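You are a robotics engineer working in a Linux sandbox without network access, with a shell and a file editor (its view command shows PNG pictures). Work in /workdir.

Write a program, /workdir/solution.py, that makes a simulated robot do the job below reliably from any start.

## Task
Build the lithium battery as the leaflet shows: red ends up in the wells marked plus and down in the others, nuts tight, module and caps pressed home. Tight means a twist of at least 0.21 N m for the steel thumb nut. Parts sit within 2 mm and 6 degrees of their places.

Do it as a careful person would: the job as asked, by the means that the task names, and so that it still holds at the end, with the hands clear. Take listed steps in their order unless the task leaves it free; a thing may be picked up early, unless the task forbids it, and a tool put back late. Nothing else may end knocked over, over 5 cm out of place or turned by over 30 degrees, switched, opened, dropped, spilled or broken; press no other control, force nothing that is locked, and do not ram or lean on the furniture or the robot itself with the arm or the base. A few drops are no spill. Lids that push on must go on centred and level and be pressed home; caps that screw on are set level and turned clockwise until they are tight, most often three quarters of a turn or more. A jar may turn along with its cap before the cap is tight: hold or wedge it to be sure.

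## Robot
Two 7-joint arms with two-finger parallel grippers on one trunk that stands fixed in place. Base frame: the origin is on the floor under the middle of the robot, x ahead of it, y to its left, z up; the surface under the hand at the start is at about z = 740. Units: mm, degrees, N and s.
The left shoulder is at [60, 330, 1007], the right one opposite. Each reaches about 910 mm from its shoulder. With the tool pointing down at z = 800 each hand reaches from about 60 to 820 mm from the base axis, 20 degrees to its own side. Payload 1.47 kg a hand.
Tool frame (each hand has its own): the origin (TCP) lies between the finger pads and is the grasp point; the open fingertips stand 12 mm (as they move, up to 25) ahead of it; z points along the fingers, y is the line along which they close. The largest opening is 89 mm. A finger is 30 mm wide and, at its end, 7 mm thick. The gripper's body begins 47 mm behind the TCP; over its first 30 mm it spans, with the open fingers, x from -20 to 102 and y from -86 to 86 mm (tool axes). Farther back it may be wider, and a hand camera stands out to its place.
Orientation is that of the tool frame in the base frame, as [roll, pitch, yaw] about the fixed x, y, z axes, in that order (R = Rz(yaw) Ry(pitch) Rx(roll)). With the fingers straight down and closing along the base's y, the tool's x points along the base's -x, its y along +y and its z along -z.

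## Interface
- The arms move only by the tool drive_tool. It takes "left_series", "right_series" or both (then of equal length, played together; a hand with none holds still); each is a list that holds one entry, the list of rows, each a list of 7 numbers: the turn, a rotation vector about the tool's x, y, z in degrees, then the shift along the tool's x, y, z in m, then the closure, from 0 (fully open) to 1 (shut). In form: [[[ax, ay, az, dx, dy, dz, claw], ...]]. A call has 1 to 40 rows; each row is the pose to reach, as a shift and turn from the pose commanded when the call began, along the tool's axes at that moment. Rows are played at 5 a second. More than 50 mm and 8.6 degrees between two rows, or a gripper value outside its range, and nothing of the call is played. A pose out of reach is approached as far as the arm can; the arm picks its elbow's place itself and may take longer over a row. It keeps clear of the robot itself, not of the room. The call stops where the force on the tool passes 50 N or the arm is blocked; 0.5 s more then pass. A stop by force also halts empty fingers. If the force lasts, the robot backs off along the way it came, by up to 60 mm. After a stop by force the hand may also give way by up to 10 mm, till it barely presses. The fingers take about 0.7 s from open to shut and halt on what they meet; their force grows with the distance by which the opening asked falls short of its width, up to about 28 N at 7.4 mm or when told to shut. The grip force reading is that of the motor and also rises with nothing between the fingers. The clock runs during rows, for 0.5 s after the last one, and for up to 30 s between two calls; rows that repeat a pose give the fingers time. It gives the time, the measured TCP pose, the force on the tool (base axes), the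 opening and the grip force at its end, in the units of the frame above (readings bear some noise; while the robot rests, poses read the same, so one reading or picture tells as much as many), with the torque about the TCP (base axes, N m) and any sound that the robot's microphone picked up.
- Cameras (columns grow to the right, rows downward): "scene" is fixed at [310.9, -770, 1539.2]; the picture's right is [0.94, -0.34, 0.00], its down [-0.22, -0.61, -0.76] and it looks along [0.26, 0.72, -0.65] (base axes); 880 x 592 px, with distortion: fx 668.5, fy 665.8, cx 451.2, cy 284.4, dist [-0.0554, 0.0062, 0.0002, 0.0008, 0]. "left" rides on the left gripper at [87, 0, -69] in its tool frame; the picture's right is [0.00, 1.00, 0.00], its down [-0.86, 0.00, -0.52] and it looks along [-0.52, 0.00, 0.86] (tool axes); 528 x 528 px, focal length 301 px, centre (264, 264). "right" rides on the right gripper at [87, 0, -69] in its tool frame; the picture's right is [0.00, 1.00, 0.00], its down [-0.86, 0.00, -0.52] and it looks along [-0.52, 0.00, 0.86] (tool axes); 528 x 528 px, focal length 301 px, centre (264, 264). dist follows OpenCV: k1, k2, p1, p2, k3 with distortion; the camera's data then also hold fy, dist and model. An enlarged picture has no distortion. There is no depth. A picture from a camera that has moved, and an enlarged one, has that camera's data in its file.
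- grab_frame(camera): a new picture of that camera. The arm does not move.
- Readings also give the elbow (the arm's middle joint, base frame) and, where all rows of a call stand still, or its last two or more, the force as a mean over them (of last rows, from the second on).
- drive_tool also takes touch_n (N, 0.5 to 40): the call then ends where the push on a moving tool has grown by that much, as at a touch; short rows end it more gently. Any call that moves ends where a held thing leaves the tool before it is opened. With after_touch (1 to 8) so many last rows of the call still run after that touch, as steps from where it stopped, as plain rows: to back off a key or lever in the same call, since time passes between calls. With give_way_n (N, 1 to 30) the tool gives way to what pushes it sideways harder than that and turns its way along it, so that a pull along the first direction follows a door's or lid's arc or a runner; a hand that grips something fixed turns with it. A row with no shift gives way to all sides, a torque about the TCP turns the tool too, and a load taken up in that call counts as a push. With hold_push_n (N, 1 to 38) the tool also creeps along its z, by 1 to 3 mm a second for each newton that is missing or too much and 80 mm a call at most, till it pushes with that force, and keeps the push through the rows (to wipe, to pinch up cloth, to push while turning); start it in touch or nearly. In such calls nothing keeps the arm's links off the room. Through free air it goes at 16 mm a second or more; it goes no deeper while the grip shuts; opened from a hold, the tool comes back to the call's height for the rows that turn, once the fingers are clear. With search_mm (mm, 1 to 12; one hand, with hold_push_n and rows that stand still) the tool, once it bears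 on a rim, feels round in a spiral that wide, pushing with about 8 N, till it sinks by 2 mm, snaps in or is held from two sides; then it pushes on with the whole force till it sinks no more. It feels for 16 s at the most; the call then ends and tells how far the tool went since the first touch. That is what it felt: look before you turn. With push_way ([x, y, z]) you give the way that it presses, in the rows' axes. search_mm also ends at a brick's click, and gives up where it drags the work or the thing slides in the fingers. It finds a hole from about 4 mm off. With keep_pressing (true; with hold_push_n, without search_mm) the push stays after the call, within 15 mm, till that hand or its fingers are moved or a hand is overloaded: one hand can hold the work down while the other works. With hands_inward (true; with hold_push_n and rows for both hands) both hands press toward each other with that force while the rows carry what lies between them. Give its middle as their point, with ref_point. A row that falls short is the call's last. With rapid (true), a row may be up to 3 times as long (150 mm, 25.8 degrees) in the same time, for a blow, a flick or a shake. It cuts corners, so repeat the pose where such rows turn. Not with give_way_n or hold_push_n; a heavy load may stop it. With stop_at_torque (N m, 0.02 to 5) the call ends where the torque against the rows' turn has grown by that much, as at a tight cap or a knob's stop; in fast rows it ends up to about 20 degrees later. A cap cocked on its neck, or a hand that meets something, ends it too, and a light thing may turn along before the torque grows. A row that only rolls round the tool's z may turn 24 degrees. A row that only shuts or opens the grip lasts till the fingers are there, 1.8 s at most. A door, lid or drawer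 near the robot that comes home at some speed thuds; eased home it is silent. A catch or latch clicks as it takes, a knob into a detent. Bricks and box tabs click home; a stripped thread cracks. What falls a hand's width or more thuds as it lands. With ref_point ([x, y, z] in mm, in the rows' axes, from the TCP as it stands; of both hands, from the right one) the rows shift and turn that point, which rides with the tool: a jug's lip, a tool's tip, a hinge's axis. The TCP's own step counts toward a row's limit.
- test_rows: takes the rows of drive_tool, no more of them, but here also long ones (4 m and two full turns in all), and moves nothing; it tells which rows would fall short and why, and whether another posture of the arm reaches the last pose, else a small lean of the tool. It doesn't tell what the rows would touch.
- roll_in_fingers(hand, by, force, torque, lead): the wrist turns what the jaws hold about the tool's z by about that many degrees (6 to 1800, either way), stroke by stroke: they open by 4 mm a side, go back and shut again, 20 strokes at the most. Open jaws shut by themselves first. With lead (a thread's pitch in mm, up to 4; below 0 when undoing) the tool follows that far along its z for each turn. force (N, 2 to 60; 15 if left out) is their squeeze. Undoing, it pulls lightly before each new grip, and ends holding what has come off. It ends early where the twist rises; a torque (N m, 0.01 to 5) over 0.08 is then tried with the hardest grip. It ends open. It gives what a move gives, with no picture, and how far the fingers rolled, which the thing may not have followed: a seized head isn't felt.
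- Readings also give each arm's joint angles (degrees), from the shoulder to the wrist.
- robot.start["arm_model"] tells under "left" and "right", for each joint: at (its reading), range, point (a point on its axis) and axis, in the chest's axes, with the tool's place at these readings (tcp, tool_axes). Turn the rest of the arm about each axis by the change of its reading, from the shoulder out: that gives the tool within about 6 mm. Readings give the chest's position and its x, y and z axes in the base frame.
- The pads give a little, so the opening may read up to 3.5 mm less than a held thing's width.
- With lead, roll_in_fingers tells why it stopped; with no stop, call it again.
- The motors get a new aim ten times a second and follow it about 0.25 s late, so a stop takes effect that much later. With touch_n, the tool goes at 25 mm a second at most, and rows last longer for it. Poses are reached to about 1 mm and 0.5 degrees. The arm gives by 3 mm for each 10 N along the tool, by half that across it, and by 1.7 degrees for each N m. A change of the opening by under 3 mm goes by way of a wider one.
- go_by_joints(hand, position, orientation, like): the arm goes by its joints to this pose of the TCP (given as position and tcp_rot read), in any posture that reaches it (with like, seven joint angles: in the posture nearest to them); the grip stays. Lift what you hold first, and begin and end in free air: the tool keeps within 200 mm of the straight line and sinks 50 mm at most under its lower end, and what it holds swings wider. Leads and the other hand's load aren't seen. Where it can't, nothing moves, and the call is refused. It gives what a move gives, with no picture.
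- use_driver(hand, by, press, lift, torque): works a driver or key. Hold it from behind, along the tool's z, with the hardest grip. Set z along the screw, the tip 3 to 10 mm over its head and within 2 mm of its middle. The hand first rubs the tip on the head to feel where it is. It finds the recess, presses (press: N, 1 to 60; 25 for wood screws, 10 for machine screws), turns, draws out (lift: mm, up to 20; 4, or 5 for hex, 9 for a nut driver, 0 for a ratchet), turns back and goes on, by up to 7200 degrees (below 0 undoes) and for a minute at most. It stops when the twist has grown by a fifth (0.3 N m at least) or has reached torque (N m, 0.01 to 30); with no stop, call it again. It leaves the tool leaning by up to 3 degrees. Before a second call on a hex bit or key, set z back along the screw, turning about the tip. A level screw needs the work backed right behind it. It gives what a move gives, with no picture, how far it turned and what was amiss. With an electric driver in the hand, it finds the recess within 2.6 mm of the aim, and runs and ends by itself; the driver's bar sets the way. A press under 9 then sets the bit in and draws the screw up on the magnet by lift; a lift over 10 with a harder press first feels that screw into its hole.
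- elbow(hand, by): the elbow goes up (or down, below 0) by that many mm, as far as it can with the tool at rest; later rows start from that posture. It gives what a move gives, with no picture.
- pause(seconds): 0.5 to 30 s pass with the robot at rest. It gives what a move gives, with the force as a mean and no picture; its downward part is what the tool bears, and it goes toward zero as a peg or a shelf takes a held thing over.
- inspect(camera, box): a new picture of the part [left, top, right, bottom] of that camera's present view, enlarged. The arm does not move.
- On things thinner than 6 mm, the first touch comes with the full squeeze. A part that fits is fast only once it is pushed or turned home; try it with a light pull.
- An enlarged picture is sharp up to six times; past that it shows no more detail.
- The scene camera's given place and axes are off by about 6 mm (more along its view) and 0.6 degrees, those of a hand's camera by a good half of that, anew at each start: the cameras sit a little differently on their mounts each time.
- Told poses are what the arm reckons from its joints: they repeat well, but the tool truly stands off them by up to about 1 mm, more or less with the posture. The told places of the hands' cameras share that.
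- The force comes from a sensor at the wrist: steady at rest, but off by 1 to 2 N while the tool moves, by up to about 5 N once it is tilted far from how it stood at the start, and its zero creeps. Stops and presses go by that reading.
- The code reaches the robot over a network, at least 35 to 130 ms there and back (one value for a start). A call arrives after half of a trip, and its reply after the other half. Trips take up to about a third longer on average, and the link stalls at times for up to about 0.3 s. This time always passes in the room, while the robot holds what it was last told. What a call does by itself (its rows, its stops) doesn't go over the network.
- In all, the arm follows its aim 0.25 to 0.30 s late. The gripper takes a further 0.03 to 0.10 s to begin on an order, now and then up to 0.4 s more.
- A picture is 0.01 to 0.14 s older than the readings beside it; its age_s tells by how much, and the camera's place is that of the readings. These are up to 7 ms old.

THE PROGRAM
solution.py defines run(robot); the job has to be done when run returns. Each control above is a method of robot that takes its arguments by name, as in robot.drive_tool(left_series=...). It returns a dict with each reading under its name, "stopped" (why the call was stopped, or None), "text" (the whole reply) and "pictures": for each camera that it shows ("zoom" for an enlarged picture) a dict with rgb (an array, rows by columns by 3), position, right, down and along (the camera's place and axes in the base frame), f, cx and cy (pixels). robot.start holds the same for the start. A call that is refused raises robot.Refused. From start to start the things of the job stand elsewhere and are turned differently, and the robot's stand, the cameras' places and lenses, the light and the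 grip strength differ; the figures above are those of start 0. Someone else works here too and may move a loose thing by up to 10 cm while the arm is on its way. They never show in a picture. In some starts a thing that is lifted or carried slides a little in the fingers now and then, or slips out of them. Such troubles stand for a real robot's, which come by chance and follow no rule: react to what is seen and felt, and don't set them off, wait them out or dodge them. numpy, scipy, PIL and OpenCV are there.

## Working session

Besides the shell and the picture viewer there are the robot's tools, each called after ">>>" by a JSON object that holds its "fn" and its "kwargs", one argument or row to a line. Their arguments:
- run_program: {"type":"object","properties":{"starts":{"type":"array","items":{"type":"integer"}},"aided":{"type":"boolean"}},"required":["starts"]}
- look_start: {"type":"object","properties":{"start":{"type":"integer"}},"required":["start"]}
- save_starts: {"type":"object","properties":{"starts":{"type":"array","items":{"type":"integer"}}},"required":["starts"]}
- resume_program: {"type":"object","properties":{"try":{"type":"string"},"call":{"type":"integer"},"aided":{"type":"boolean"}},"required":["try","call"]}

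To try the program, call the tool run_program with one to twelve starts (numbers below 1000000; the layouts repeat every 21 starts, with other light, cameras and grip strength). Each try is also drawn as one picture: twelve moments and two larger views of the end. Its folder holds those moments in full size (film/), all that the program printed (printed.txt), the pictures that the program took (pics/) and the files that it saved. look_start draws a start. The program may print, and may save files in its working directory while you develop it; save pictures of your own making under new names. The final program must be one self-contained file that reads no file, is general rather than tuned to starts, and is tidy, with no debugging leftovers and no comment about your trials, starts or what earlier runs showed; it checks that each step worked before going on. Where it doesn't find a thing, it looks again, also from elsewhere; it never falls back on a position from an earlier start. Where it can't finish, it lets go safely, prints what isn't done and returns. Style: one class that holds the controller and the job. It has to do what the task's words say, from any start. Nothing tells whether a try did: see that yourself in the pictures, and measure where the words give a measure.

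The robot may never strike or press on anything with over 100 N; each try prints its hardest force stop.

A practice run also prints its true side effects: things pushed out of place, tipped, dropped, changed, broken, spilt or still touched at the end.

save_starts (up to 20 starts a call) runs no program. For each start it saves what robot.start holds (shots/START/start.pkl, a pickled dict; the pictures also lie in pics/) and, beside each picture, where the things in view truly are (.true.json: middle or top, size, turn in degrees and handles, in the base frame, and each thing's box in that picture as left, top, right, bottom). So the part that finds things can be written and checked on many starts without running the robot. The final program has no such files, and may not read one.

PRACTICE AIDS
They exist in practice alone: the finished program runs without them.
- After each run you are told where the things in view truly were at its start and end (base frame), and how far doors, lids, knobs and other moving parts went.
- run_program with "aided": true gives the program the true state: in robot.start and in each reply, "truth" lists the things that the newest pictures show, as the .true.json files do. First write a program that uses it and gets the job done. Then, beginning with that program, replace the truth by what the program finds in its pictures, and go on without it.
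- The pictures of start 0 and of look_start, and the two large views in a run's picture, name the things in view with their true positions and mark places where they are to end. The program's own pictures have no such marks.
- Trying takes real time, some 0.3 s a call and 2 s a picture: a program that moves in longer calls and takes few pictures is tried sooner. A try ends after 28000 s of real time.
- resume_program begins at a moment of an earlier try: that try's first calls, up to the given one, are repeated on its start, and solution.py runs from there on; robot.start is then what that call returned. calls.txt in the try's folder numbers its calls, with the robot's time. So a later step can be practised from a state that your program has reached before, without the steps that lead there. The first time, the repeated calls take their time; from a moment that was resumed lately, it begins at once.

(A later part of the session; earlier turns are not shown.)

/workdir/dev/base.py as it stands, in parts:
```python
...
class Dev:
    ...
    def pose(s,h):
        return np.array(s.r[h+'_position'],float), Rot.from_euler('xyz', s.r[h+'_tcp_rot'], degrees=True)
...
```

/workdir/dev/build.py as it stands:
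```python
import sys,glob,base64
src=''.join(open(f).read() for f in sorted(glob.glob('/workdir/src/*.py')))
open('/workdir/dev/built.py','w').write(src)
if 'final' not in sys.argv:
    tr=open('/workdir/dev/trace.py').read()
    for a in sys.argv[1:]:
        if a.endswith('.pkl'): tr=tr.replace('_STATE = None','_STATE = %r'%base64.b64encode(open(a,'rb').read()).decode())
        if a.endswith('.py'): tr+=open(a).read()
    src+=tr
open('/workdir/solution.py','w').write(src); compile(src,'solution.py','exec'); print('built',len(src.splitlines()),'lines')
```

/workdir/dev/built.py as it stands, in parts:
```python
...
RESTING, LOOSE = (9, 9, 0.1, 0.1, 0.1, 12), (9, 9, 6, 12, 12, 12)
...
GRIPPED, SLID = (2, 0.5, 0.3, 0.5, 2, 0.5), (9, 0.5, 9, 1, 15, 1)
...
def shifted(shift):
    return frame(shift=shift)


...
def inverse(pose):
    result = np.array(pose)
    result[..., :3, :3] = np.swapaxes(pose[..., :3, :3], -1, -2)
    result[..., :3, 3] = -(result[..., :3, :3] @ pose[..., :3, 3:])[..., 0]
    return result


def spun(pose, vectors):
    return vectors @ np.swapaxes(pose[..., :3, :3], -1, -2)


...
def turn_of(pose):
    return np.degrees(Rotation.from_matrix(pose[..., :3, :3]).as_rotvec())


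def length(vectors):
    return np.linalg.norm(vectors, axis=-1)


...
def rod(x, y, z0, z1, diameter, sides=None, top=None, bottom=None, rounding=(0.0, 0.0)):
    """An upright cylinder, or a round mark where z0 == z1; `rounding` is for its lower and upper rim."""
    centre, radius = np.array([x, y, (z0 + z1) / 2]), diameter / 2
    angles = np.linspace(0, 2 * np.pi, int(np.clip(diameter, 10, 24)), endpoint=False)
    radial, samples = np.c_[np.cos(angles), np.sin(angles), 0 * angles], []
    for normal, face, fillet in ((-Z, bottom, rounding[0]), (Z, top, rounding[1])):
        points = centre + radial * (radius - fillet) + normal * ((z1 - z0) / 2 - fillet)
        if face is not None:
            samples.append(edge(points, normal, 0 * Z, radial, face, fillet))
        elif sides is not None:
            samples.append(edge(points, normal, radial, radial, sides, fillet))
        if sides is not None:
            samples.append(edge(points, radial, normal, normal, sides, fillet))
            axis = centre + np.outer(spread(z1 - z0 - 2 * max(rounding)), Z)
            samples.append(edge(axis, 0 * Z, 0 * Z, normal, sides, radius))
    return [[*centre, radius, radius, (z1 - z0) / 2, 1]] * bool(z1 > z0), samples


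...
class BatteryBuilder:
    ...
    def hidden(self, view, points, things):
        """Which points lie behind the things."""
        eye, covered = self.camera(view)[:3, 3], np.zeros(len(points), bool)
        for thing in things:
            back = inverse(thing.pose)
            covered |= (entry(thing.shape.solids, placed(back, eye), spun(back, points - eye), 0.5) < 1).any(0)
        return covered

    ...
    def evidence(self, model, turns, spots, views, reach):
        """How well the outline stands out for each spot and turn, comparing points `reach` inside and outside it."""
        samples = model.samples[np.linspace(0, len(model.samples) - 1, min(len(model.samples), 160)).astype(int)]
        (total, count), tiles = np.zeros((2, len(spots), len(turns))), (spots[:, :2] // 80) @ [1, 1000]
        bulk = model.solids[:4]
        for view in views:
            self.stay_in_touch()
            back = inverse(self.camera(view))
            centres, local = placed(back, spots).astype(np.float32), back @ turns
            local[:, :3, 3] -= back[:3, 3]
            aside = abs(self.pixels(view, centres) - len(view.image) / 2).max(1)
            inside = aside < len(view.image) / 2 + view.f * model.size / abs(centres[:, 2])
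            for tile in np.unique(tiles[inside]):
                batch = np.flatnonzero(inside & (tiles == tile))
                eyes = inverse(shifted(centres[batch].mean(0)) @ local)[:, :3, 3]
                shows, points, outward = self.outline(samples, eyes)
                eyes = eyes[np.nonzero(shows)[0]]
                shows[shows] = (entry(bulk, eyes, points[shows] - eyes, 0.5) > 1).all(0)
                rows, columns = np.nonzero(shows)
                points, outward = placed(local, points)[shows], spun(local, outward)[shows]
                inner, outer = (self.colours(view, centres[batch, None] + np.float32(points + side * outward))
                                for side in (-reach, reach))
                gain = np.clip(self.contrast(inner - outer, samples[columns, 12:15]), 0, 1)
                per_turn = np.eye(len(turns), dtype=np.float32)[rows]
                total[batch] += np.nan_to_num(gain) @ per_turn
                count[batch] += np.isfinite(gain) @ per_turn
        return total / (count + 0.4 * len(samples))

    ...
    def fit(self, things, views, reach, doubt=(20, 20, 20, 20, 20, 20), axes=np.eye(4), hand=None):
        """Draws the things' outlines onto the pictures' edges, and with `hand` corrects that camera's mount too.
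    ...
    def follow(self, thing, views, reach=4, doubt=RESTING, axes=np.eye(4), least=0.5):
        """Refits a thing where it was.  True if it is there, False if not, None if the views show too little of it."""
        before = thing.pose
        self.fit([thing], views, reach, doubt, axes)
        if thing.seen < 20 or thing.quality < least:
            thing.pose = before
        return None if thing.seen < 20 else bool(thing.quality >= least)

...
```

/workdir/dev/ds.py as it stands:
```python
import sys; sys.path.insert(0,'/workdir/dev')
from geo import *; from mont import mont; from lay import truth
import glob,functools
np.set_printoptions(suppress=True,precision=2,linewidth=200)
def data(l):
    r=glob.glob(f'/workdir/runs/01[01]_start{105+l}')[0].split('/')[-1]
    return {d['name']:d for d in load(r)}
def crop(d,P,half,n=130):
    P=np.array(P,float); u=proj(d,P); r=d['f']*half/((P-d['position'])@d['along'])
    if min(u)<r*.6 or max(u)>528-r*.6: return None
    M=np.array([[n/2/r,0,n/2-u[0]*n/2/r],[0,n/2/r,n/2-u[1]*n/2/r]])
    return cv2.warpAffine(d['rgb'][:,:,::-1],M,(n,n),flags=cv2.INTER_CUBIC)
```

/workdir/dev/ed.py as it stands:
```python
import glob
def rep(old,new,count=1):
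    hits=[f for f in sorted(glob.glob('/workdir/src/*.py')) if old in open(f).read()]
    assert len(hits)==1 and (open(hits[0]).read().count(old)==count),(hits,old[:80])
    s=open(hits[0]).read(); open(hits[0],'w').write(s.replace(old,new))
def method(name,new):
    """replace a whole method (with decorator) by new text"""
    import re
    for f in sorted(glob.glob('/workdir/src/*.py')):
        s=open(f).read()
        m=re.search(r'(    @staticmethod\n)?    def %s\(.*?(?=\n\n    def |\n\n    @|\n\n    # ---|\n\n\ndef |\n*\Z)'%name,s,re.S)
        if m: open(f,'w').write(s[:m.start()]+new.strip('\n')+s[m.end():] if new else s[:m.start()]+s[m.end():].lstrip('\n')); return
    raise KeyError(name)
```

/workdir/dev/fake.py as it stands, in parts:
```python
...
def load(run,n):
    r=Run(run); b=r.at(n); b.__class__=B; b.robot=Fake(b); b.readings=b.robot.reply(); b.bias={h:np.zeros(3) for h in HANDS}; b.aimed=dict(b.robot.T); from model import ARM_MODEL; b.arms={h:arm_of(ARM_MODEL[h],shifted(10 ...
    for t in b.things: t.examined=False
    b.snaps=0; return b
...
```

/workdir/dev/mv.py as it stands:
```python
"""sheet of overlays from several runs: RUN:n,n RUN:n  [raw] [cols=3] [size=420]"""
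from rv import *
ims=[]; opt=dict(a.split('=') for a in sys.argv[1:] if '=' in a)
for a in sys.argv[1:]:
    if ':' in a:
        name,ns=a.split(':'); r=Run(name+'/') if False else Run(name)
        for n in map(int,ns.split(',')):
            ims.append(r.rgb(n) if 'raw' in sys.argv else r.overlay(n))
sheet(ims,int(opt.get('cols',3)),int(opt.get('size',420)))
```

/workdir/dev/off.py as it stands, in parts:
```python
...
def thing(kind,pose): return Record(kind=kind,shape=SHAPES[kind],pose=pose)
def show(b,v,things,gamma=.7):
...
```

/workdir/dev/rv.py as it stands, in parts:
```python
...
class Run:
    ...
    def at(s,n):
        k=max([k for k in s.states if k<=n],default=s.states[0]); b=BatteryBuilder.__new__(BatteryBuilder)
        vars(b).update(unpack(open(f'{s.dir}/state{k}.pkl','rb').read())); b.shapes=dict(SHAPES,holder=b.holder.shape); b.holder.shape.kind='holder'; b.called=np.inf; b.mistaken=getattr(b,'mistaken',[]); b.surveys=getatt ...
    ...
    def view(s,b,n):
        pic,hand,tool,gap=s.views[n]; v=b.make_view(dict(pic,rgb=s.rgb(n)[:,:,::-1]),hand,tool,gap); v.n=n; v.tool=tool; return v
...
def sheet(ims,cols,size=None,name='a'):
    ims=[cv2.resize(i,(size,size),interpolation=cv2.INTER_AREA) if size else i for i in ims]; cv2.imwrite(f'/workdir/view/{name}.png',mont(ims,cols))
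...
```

```bash
cd /workdir/dev; cat /tmp/a.txt /tmp/b.txt; python3 - <<'E'
from off import *
T=pickle.load(open('sv6.pkl','rb'))
for i,t in enumerate(T):
    if t[0]=='nut':
        print(t[1][:3,3])
        if t[1][0,3]>300 or t[1][1,3]<-240 or t[1][1,3]>-230: T[i]=('nut',shifted((625.6,-236,762)))
pickle.dump(T,open('sv6.pkl','wb'))
E
```

```text
13 [687.  13.] 22 picks 84s room 35 space 5  l15/15 l8/8 l30/30 l22/23 r22/22 r7/8 l7/8 l23/22 div:r7/8h5.3 lid:r8/8 nut:l15/15>l0/0 mod:r1/2w68>r44/8w68h1.5 bla:r15/15 red:r30/60h2.2>r0/0
6 [536. -88.] 23 picks 181s room -3 space 38  l7/8 l15/15>r60/30h0.9 l7/8>l45/45>l8/8 nut:r8/8>r38/52>l0/0 !!no way was found to bring the nut to its place!! mod:r18/0
5 [584. -40.] 23 picks 107s room 12 space 31  l8/8 r7/8 l21/8>l38/52>l7/8 nut:r38/52>r0/0 mod:r9/9w68>r29/8w68
14 [485. -40.] 22 picks 103s room 27 space 14  l7/8 l8/8h0.8 nut:r33/60h1.7>l0/0 nut:l10/15>r60/30>r0/0 mod:r31/0
15 [684.  12.] 24 picks 97s room 2 space 9  EARLYmod:r31/14w68h2.7 l7/8 l15/15 r7/8 r15/15 r15/15 l25/60h0.9>r0/0 l7/8h0.8 l27/15>r45/45>r8/8 div:r8/8h5.3 lid:r8/8 nut:r0/0>l0/0 mod:r28/8w68 bla:r15/15
18 [585.  12.] 23 picks 114s room 10 space 2  l7/8 l15/15>l30/60>l8/8 nut:r38/38>l0/0 nut:r38/52>r0/0 mod:r3/0
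0 [584. -39.] 27 picks 222s room -8 space 4  l8/8 l30/60>l0/0 l0/30w70h0.8>l60/30 l5/8>l45/45>l8/8 nut:r60/30h2.1>r30/60>r0/0 mod:l29/8w68 red:r60/30>r60/30h1.1>r0/0
3 [483. -39.] 24 picks 164s room -1 space 1  l7/8 l30/60>l8/8h0.8 nut:l60/30h1.0>l37/52>r0/0 mod:r15/15w68>r38/16w68>r29/8w68 bla:r15/15
[ 272.8 -234.8  753.5]
[ 627.75 -299.6   769.18]
```

```bash
cd /workdir/dev; sed -n '/== bring black cap/,/== bring red/p' ../runs/023_start0/trace.txt | cut -c1-190 | tail -22; grep -E "follow nut" ../runs/023_start0/trace.txt | cut -c1-120 | head -12
```

```text
  #222 t378 r drive1 [ 563.5 -337.   905.2] g29.7 F[-0.2  0.7 -0.3] Mz0.01   
  #223 t380 r go_by [ 532.  -310.5  914.2] g29.7 F[ 0.   0.6 -0.2] Mz0.00   
    follow black cap True q1.00 n38 d[ 0.4 -0.1  0. ] r[-0. -0. -0.] at [ 533.1 -310.6  761. ] v[225, 226]
  #227 t382 r drive3 [ 533.  -310.6  805.2] g29.7 F[ 0.1  0.5 -0.1] Mz0.01   
    follow black cap None q1.00 n19 d[0. 0. 0.] r[0. 0. 0.] at [ 533.1 -310.6  761. ] v[229]
  #230 t386 r drive7 [ 533.2 -310.6  779.8] g29.7 F[-0.4  0.6 -0.5] Mz0.01 {'touch_n': 4}  
  #231 t387 r drive1 [ 533.2 -310.6  779.8] g19.5 F[ 0.   0.9 -0.3] Mz0.01   
  #232 t388 r drive4 [ 532.4 -310.5  914.3] g19.5 F[-0.2  0.5 -0.6] Mz0.02   
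  #233 t390 r go_by [ 481.6 -141.9  913.9] g19.5 F[-0.2  0.7 -0.2] Mz0.01   
    follow black cap None q1.00 n12 d[0. 0. 0.] r[0. 0. 0.] at [ 482.  -142.2  895.1] v[235, 236]
    follow holder True q0.93 n316 d[ 1.5 -1.3 -0. ] r[ 0.   0.  -0.4] at [439.7 -49.9 751. ] v[235, 236]
  #237 t392 r drive3 [ 483.2 -143.4  820.1] g19.5 F[-0.1  0.6 -0.4] Mz-0.01   
    follow black cap None q1.00 n12 d[0. 0. 0.] r[0. 0. 0.] at [ 482.7 -143.9  800.9] v[239, 240]
    follow holder True q0.94 n195 d[ 0.2 -0.  -0. ] r[0.  0.  0.1] at [439.8 -49.9 751. ] v[239, 240]
  #241 t397 r drive10 [ 483.  -143.4  795.3] g19.5 F[-0.4  1.   0.5] Mz0.01 {'touch_n': 4} STOP stopped in row 10 (right hand): the force on the t 
  #242 t398 r drive6 [ 483.1 -143.3  793.9] g19.5 F[-7.2 -2.  14.8] Mz0.03 {'hold_push_n': 15}  heard: snap
  #243 t399 r drive1 [ 483.  -143.3  793.9] g19.5 F[0.8 1.7 2.6] Mz0.03   
  #244 t400 r drive1 [ 482.8 -144.1  792. ] g29.7 F[-0.3  0.9 -0.4] Mz0.00   
  #245 t402 r drive3 [ 481.8 -145.   908.3] g29.7 F[-0.2  0.8 -0.2] Mz0.00   
    follow holder True q0.93 n282 d[ 0.1  0.3 -0. ] r[0. 0. 0.] at [440.  -49.6 751. ] v[247, 248]
    follow black cap True q0.66 n38 d[-0.   0.2 -0. ] r[-0.  0. -0.] at [ 483.4 -143.1  775.5] v[247, 248]
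== bring red cap call 248 t403 done 5
    follow nut True q0.91 n106 d[0.3 0.  0. ] r[-0.  0.  0.] at [ 701.8 -281.3  751. ] v[92, 93]
    follow nut True q0.95 n58 d[-0.4 -0.5  0. ] r[-0.  0.  0.] at [ 701.3 -281.8  751. ] v[96]
    follow nut True q0.93 n79 d[ 0.2 -0.5 -0. ] r[-0.6  0.7 -0. ] at [585.3  98.9 903.1] v[102, 103]
    follow nut True q0.97 n41 d[-0.1  0.1 -0. ] r[-0.  0.  0.] at [ 700.9 -281.8  896.1] v[106]
    follow nut True q0.95 n142 d[ 0.3 -0.4 -0. ] r[ 0. -0.  0.] at [ 735.1 -380.9  751. ] v[116, 117]
    follow nut True q0.90 n67 d[ 0.2 -0.2 -0. ] r[-0. -0. -0.] at [ 735.3 -381.   751. ] v[120]
    follow nut True q0.81 n57 d[ 0.3 -0.4  0.2] r[-0.1  0.  -0. ] at [ 487.6 -428.4  898.4] v[126]
    follow nut True q0.88 n120 d[-0.4  0.2 -0. ] r[ 0.  -0.  -0.5] at [ 486.1 -427.8  754.3] v[139, 140]
    follow nut True q0.88 n52 d[-0.1 -1.1  0. ] r[ 0.  -0.   0.1] at [ 486.  -428.8  754.3] v[143]
    follow nut True q0.77 n30 d[0.3 0.6 0.6] r[-0.2  0.  -0. ] at [ 651.8 -261.6  896.4] v[149]
    follow nut True q0.95 n106 d[ 0. -0.  0.] r[-0.  0.  0.] at [ 651.6 -262.7  762. ] v[162, 163]
    follow nut True q1.00 n58 d[-0.4 -0.2 -0. ] r[-0.  0. -0.] at [ 651.1 -262.9  762. ] v[166]
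```

```bash
cd /workdir/dev; python3 mv.py 023_0:229,236,240,248,103,106 023_11:182,186 cols=4 size=380
```

```text
(no output)
```

View /workdir/view/a.png

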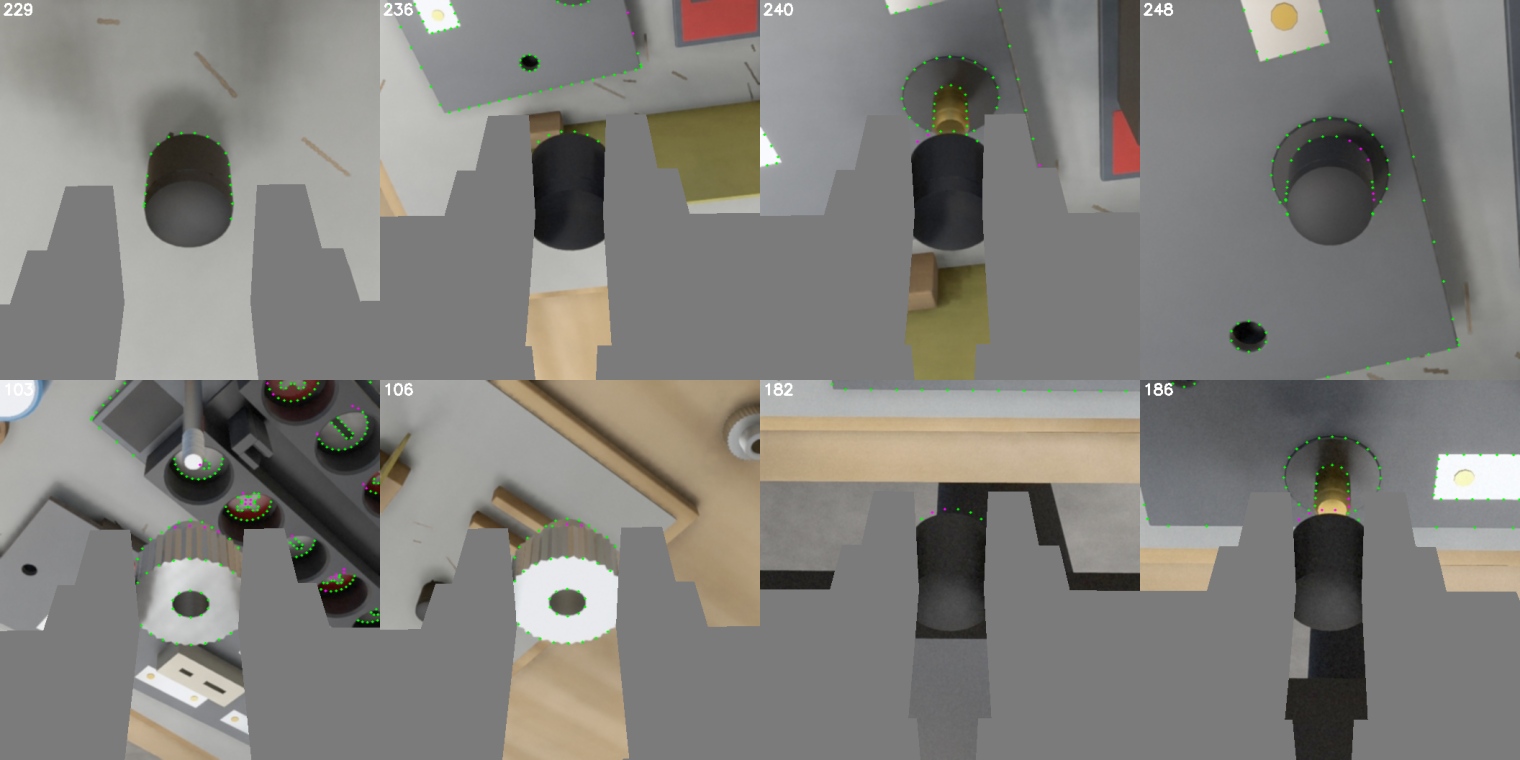

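```bash
cd /workdir/dev; cat > e4.py <<'E'
from ed import *
rep('spun(back, points - eye), 0.5) < 1).any(0)','spun(back, points - eye), 0.95) < 1).any(0)')
rep('points[shows] - eyes, 0.5) > 1).all(0)','points[shows] - eyes, 0.95) > 1).all(0)')
rep('int(np.clip(diameter, 10, 24))','int(np.clip(1.25 * diameter, 10, 24))')
E
python3 e4.py; cat > w6.py <<'E'
"""refit recorded follows of a kind with the present model"""
from rv import *
ims=[]
for name in sys.argv[2:]:
    r=Run(name); out=[]
    for ns,kind,before,after,mount in r.follows:
        if sys.argv[1] in kind and len(ns)<3:
            b=r.at(ns[0]); b.mount=mount; vs=[r.view(b,n) for n in ns]; tool=vs[0].tool
            if length((before-tool)[:3,3])>140: continue
            held=r.views[ns[0]][3]<21; b.things=[]; t=thing(kind,before); b.fit([t],vs,3,*((GRIPPED,tool) if held else (RESTING,)))
            out.append(f"{ns[0]}{'H'*held} n{t.seen} q{t.quality:.2f} {spun(inverse(tool),(t.pose-before)[:3,3]).round(1)}"+(f"r{turn_of(inverse(tool)@t.pose@inverse(before)@tool)[1]:.1f}" if held else ''))
            if held: ims.append(show(b,vs[-1],[t]))
    print(name,' | '.join(out))
sheet(ims[:12],6,260)
E
python3 w6.py cap 023_11 023_5 023_3 023_14; python3 w3.py 023_0 023_12
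```

```text
023_11 175 n32 q1.00 [-0.4  0.3 -0. ] | 181H n28 q0.34 [-0.3  0.1 -0. ]r-0.1 | 185H n28 q0.67 [-1.1  0.1 -0. ]r0.0 | 193 n64 q0.85 [-0.2  0.1 -0. ] | 210 n32 q1.00 [-0.4 -0.1 -0.1] | 216H n17 q1.00 [-0.3 -0.  -0.1]r-0.2 | 233 n32 q1.00 [-0.  -0.3 -0.1] | 239H n18 q0.96 [-0.4 -0.  -0. ]r-0.6 | 256 n32 q1.00 [-0.2 -0.1 -0. ] | 262H n29 q0.99 [ 0.3  0.  -0. ]r0.1 | 266H n29 q1.00 [0.2 0.1 0. ]r0.1 | 274 n64 q0.76 [-0.2 -0.  -0. ]
023_5 365 n32 q1.00 [-0.4  0.1 -0. ] | 371H n30 q1.00 [-0.5 -0.1 -0. ]r0.2 | 375H n29 q1.00 [-0.4  0.  -0. ]r0.2 | 383 n64 q0.87 [-0.3 -0.  -0. ] | 397 n32 q0.99 [ 0.   0.1 -0. ] | 403H n31 q0.97 [-0.2  0.  -0. ]r0.1 | 407H n31 q1.00 [-0.1 -0.1 -0. ]r0.2 | 415 n64 q0.79 [-0.2 -0.1 -0. ]
023_3 382 n32 q1.00 [-0.4  0.4  0.1] | 388H n32 q1.00 [-1.1 -0.  -0.1]r-0.3 | 392H n32 q1.00 [-1.   0.  -0.1]r-0.4 | 400 n64 q0.85 [-0.4  0.   0.1] | 414 n32 q1.00 [-0.3 -0.1 -0. ] | 420H n31 q0.94 [-0.6 -0.  -0.1]r0.2 | 424H n31 q1.00 [-0.5 -0.  -0.1]r0.3 | 432 n64 q0.79 [-0.3 -0.1  0. ]
023_14 395 n32 q1.00 [ 0.1  0.1 -0. ] | 401H n31 q1.00 [-0.7  0.1 -0.1]r0.2 | 405H n31 q1.00 [-0.5  0.2 -0. ]r0.2 | 413 n64 q0.86 [-0.3 -0.1 -0. ] | 427 n32 q1.00 [-0.2  0.  -0. ] | 433H n29 q1.00 [-0.4  0.1 -0. ]r0.1 | 437H n29 q1.00 [-0.2  0.3 -0. ]r0.1 | 445 n64 q0.78 [-0.1 -0.1 -0. ]
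023_0 nut79 0.96>0.96 t0/0.95 t0 1s | nut85 0.88>0.87 t180/0.84 t180 1s | nut133 0.51>0.83 t90/0.81 t90 1s | nut156 0.99>0.97 t0/0.95 t0 1s | mod183 0.96>0.92 t36/0.92 t36 1s | bla218 1.00>1.00 t0/1.00 t0 1s | red251 0.96>0.98 t180/0.97 t180 1s | red277 0.94>0.96 t90/0.96 t90 0s | red300 1.00>1.00 t0/1.00 t0 0s
023_12 nut78 0.92>0.91 t0/0.92 t0 1s | nut84 0.89>0.89 t0/0.90 t0 1s | mod133 1.00>0.98 t0/0.98 t0 1s | bla166 0.89>0.90 t90/0.89 t90 1s | bla190 1.00>1.00 t0/1.00 t0 0s | red222 1.00>1.00 t0/1.00 t0 0s
```

View /workdir/view/a.png

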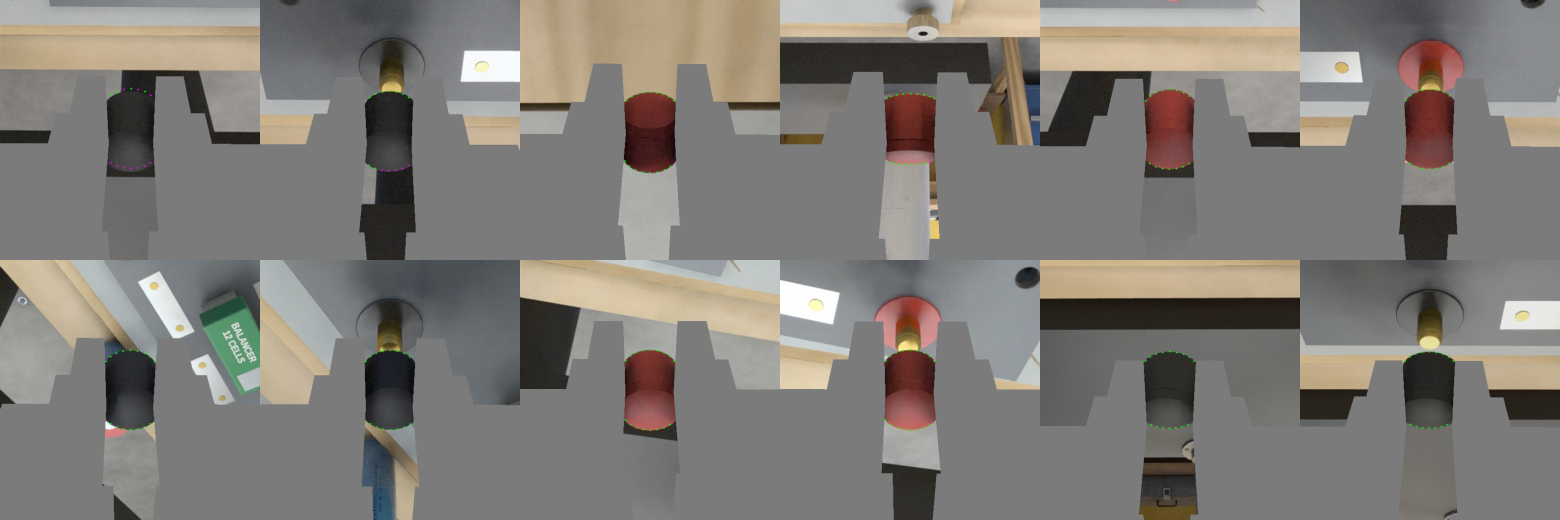

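```bash
cd /workdir/dev; python3 - <<'E'
from ed import *
rep('''        if thing.seen < 20 or thing.quality < least:''','''        if thing.seen < 16 or thing.quality < least:''')
rep('return None if thing.seen < 20 else','return None if thing.seen < 16 else')
E
python3 fake.py 2>&1 | tail -3; cd ..; python3 dev/build.py; cp -r src dev/src_025
```

```text
['divider in its place', 'lid in its place', 'nut in its place', 'nut run down', 'nut in its place', 'nut run down', 'nut tight', 'nut tight', 'nut tight', 'module in its place', 'black cap in its place', 'red cap in its place'] 213
built 1697 lines
```

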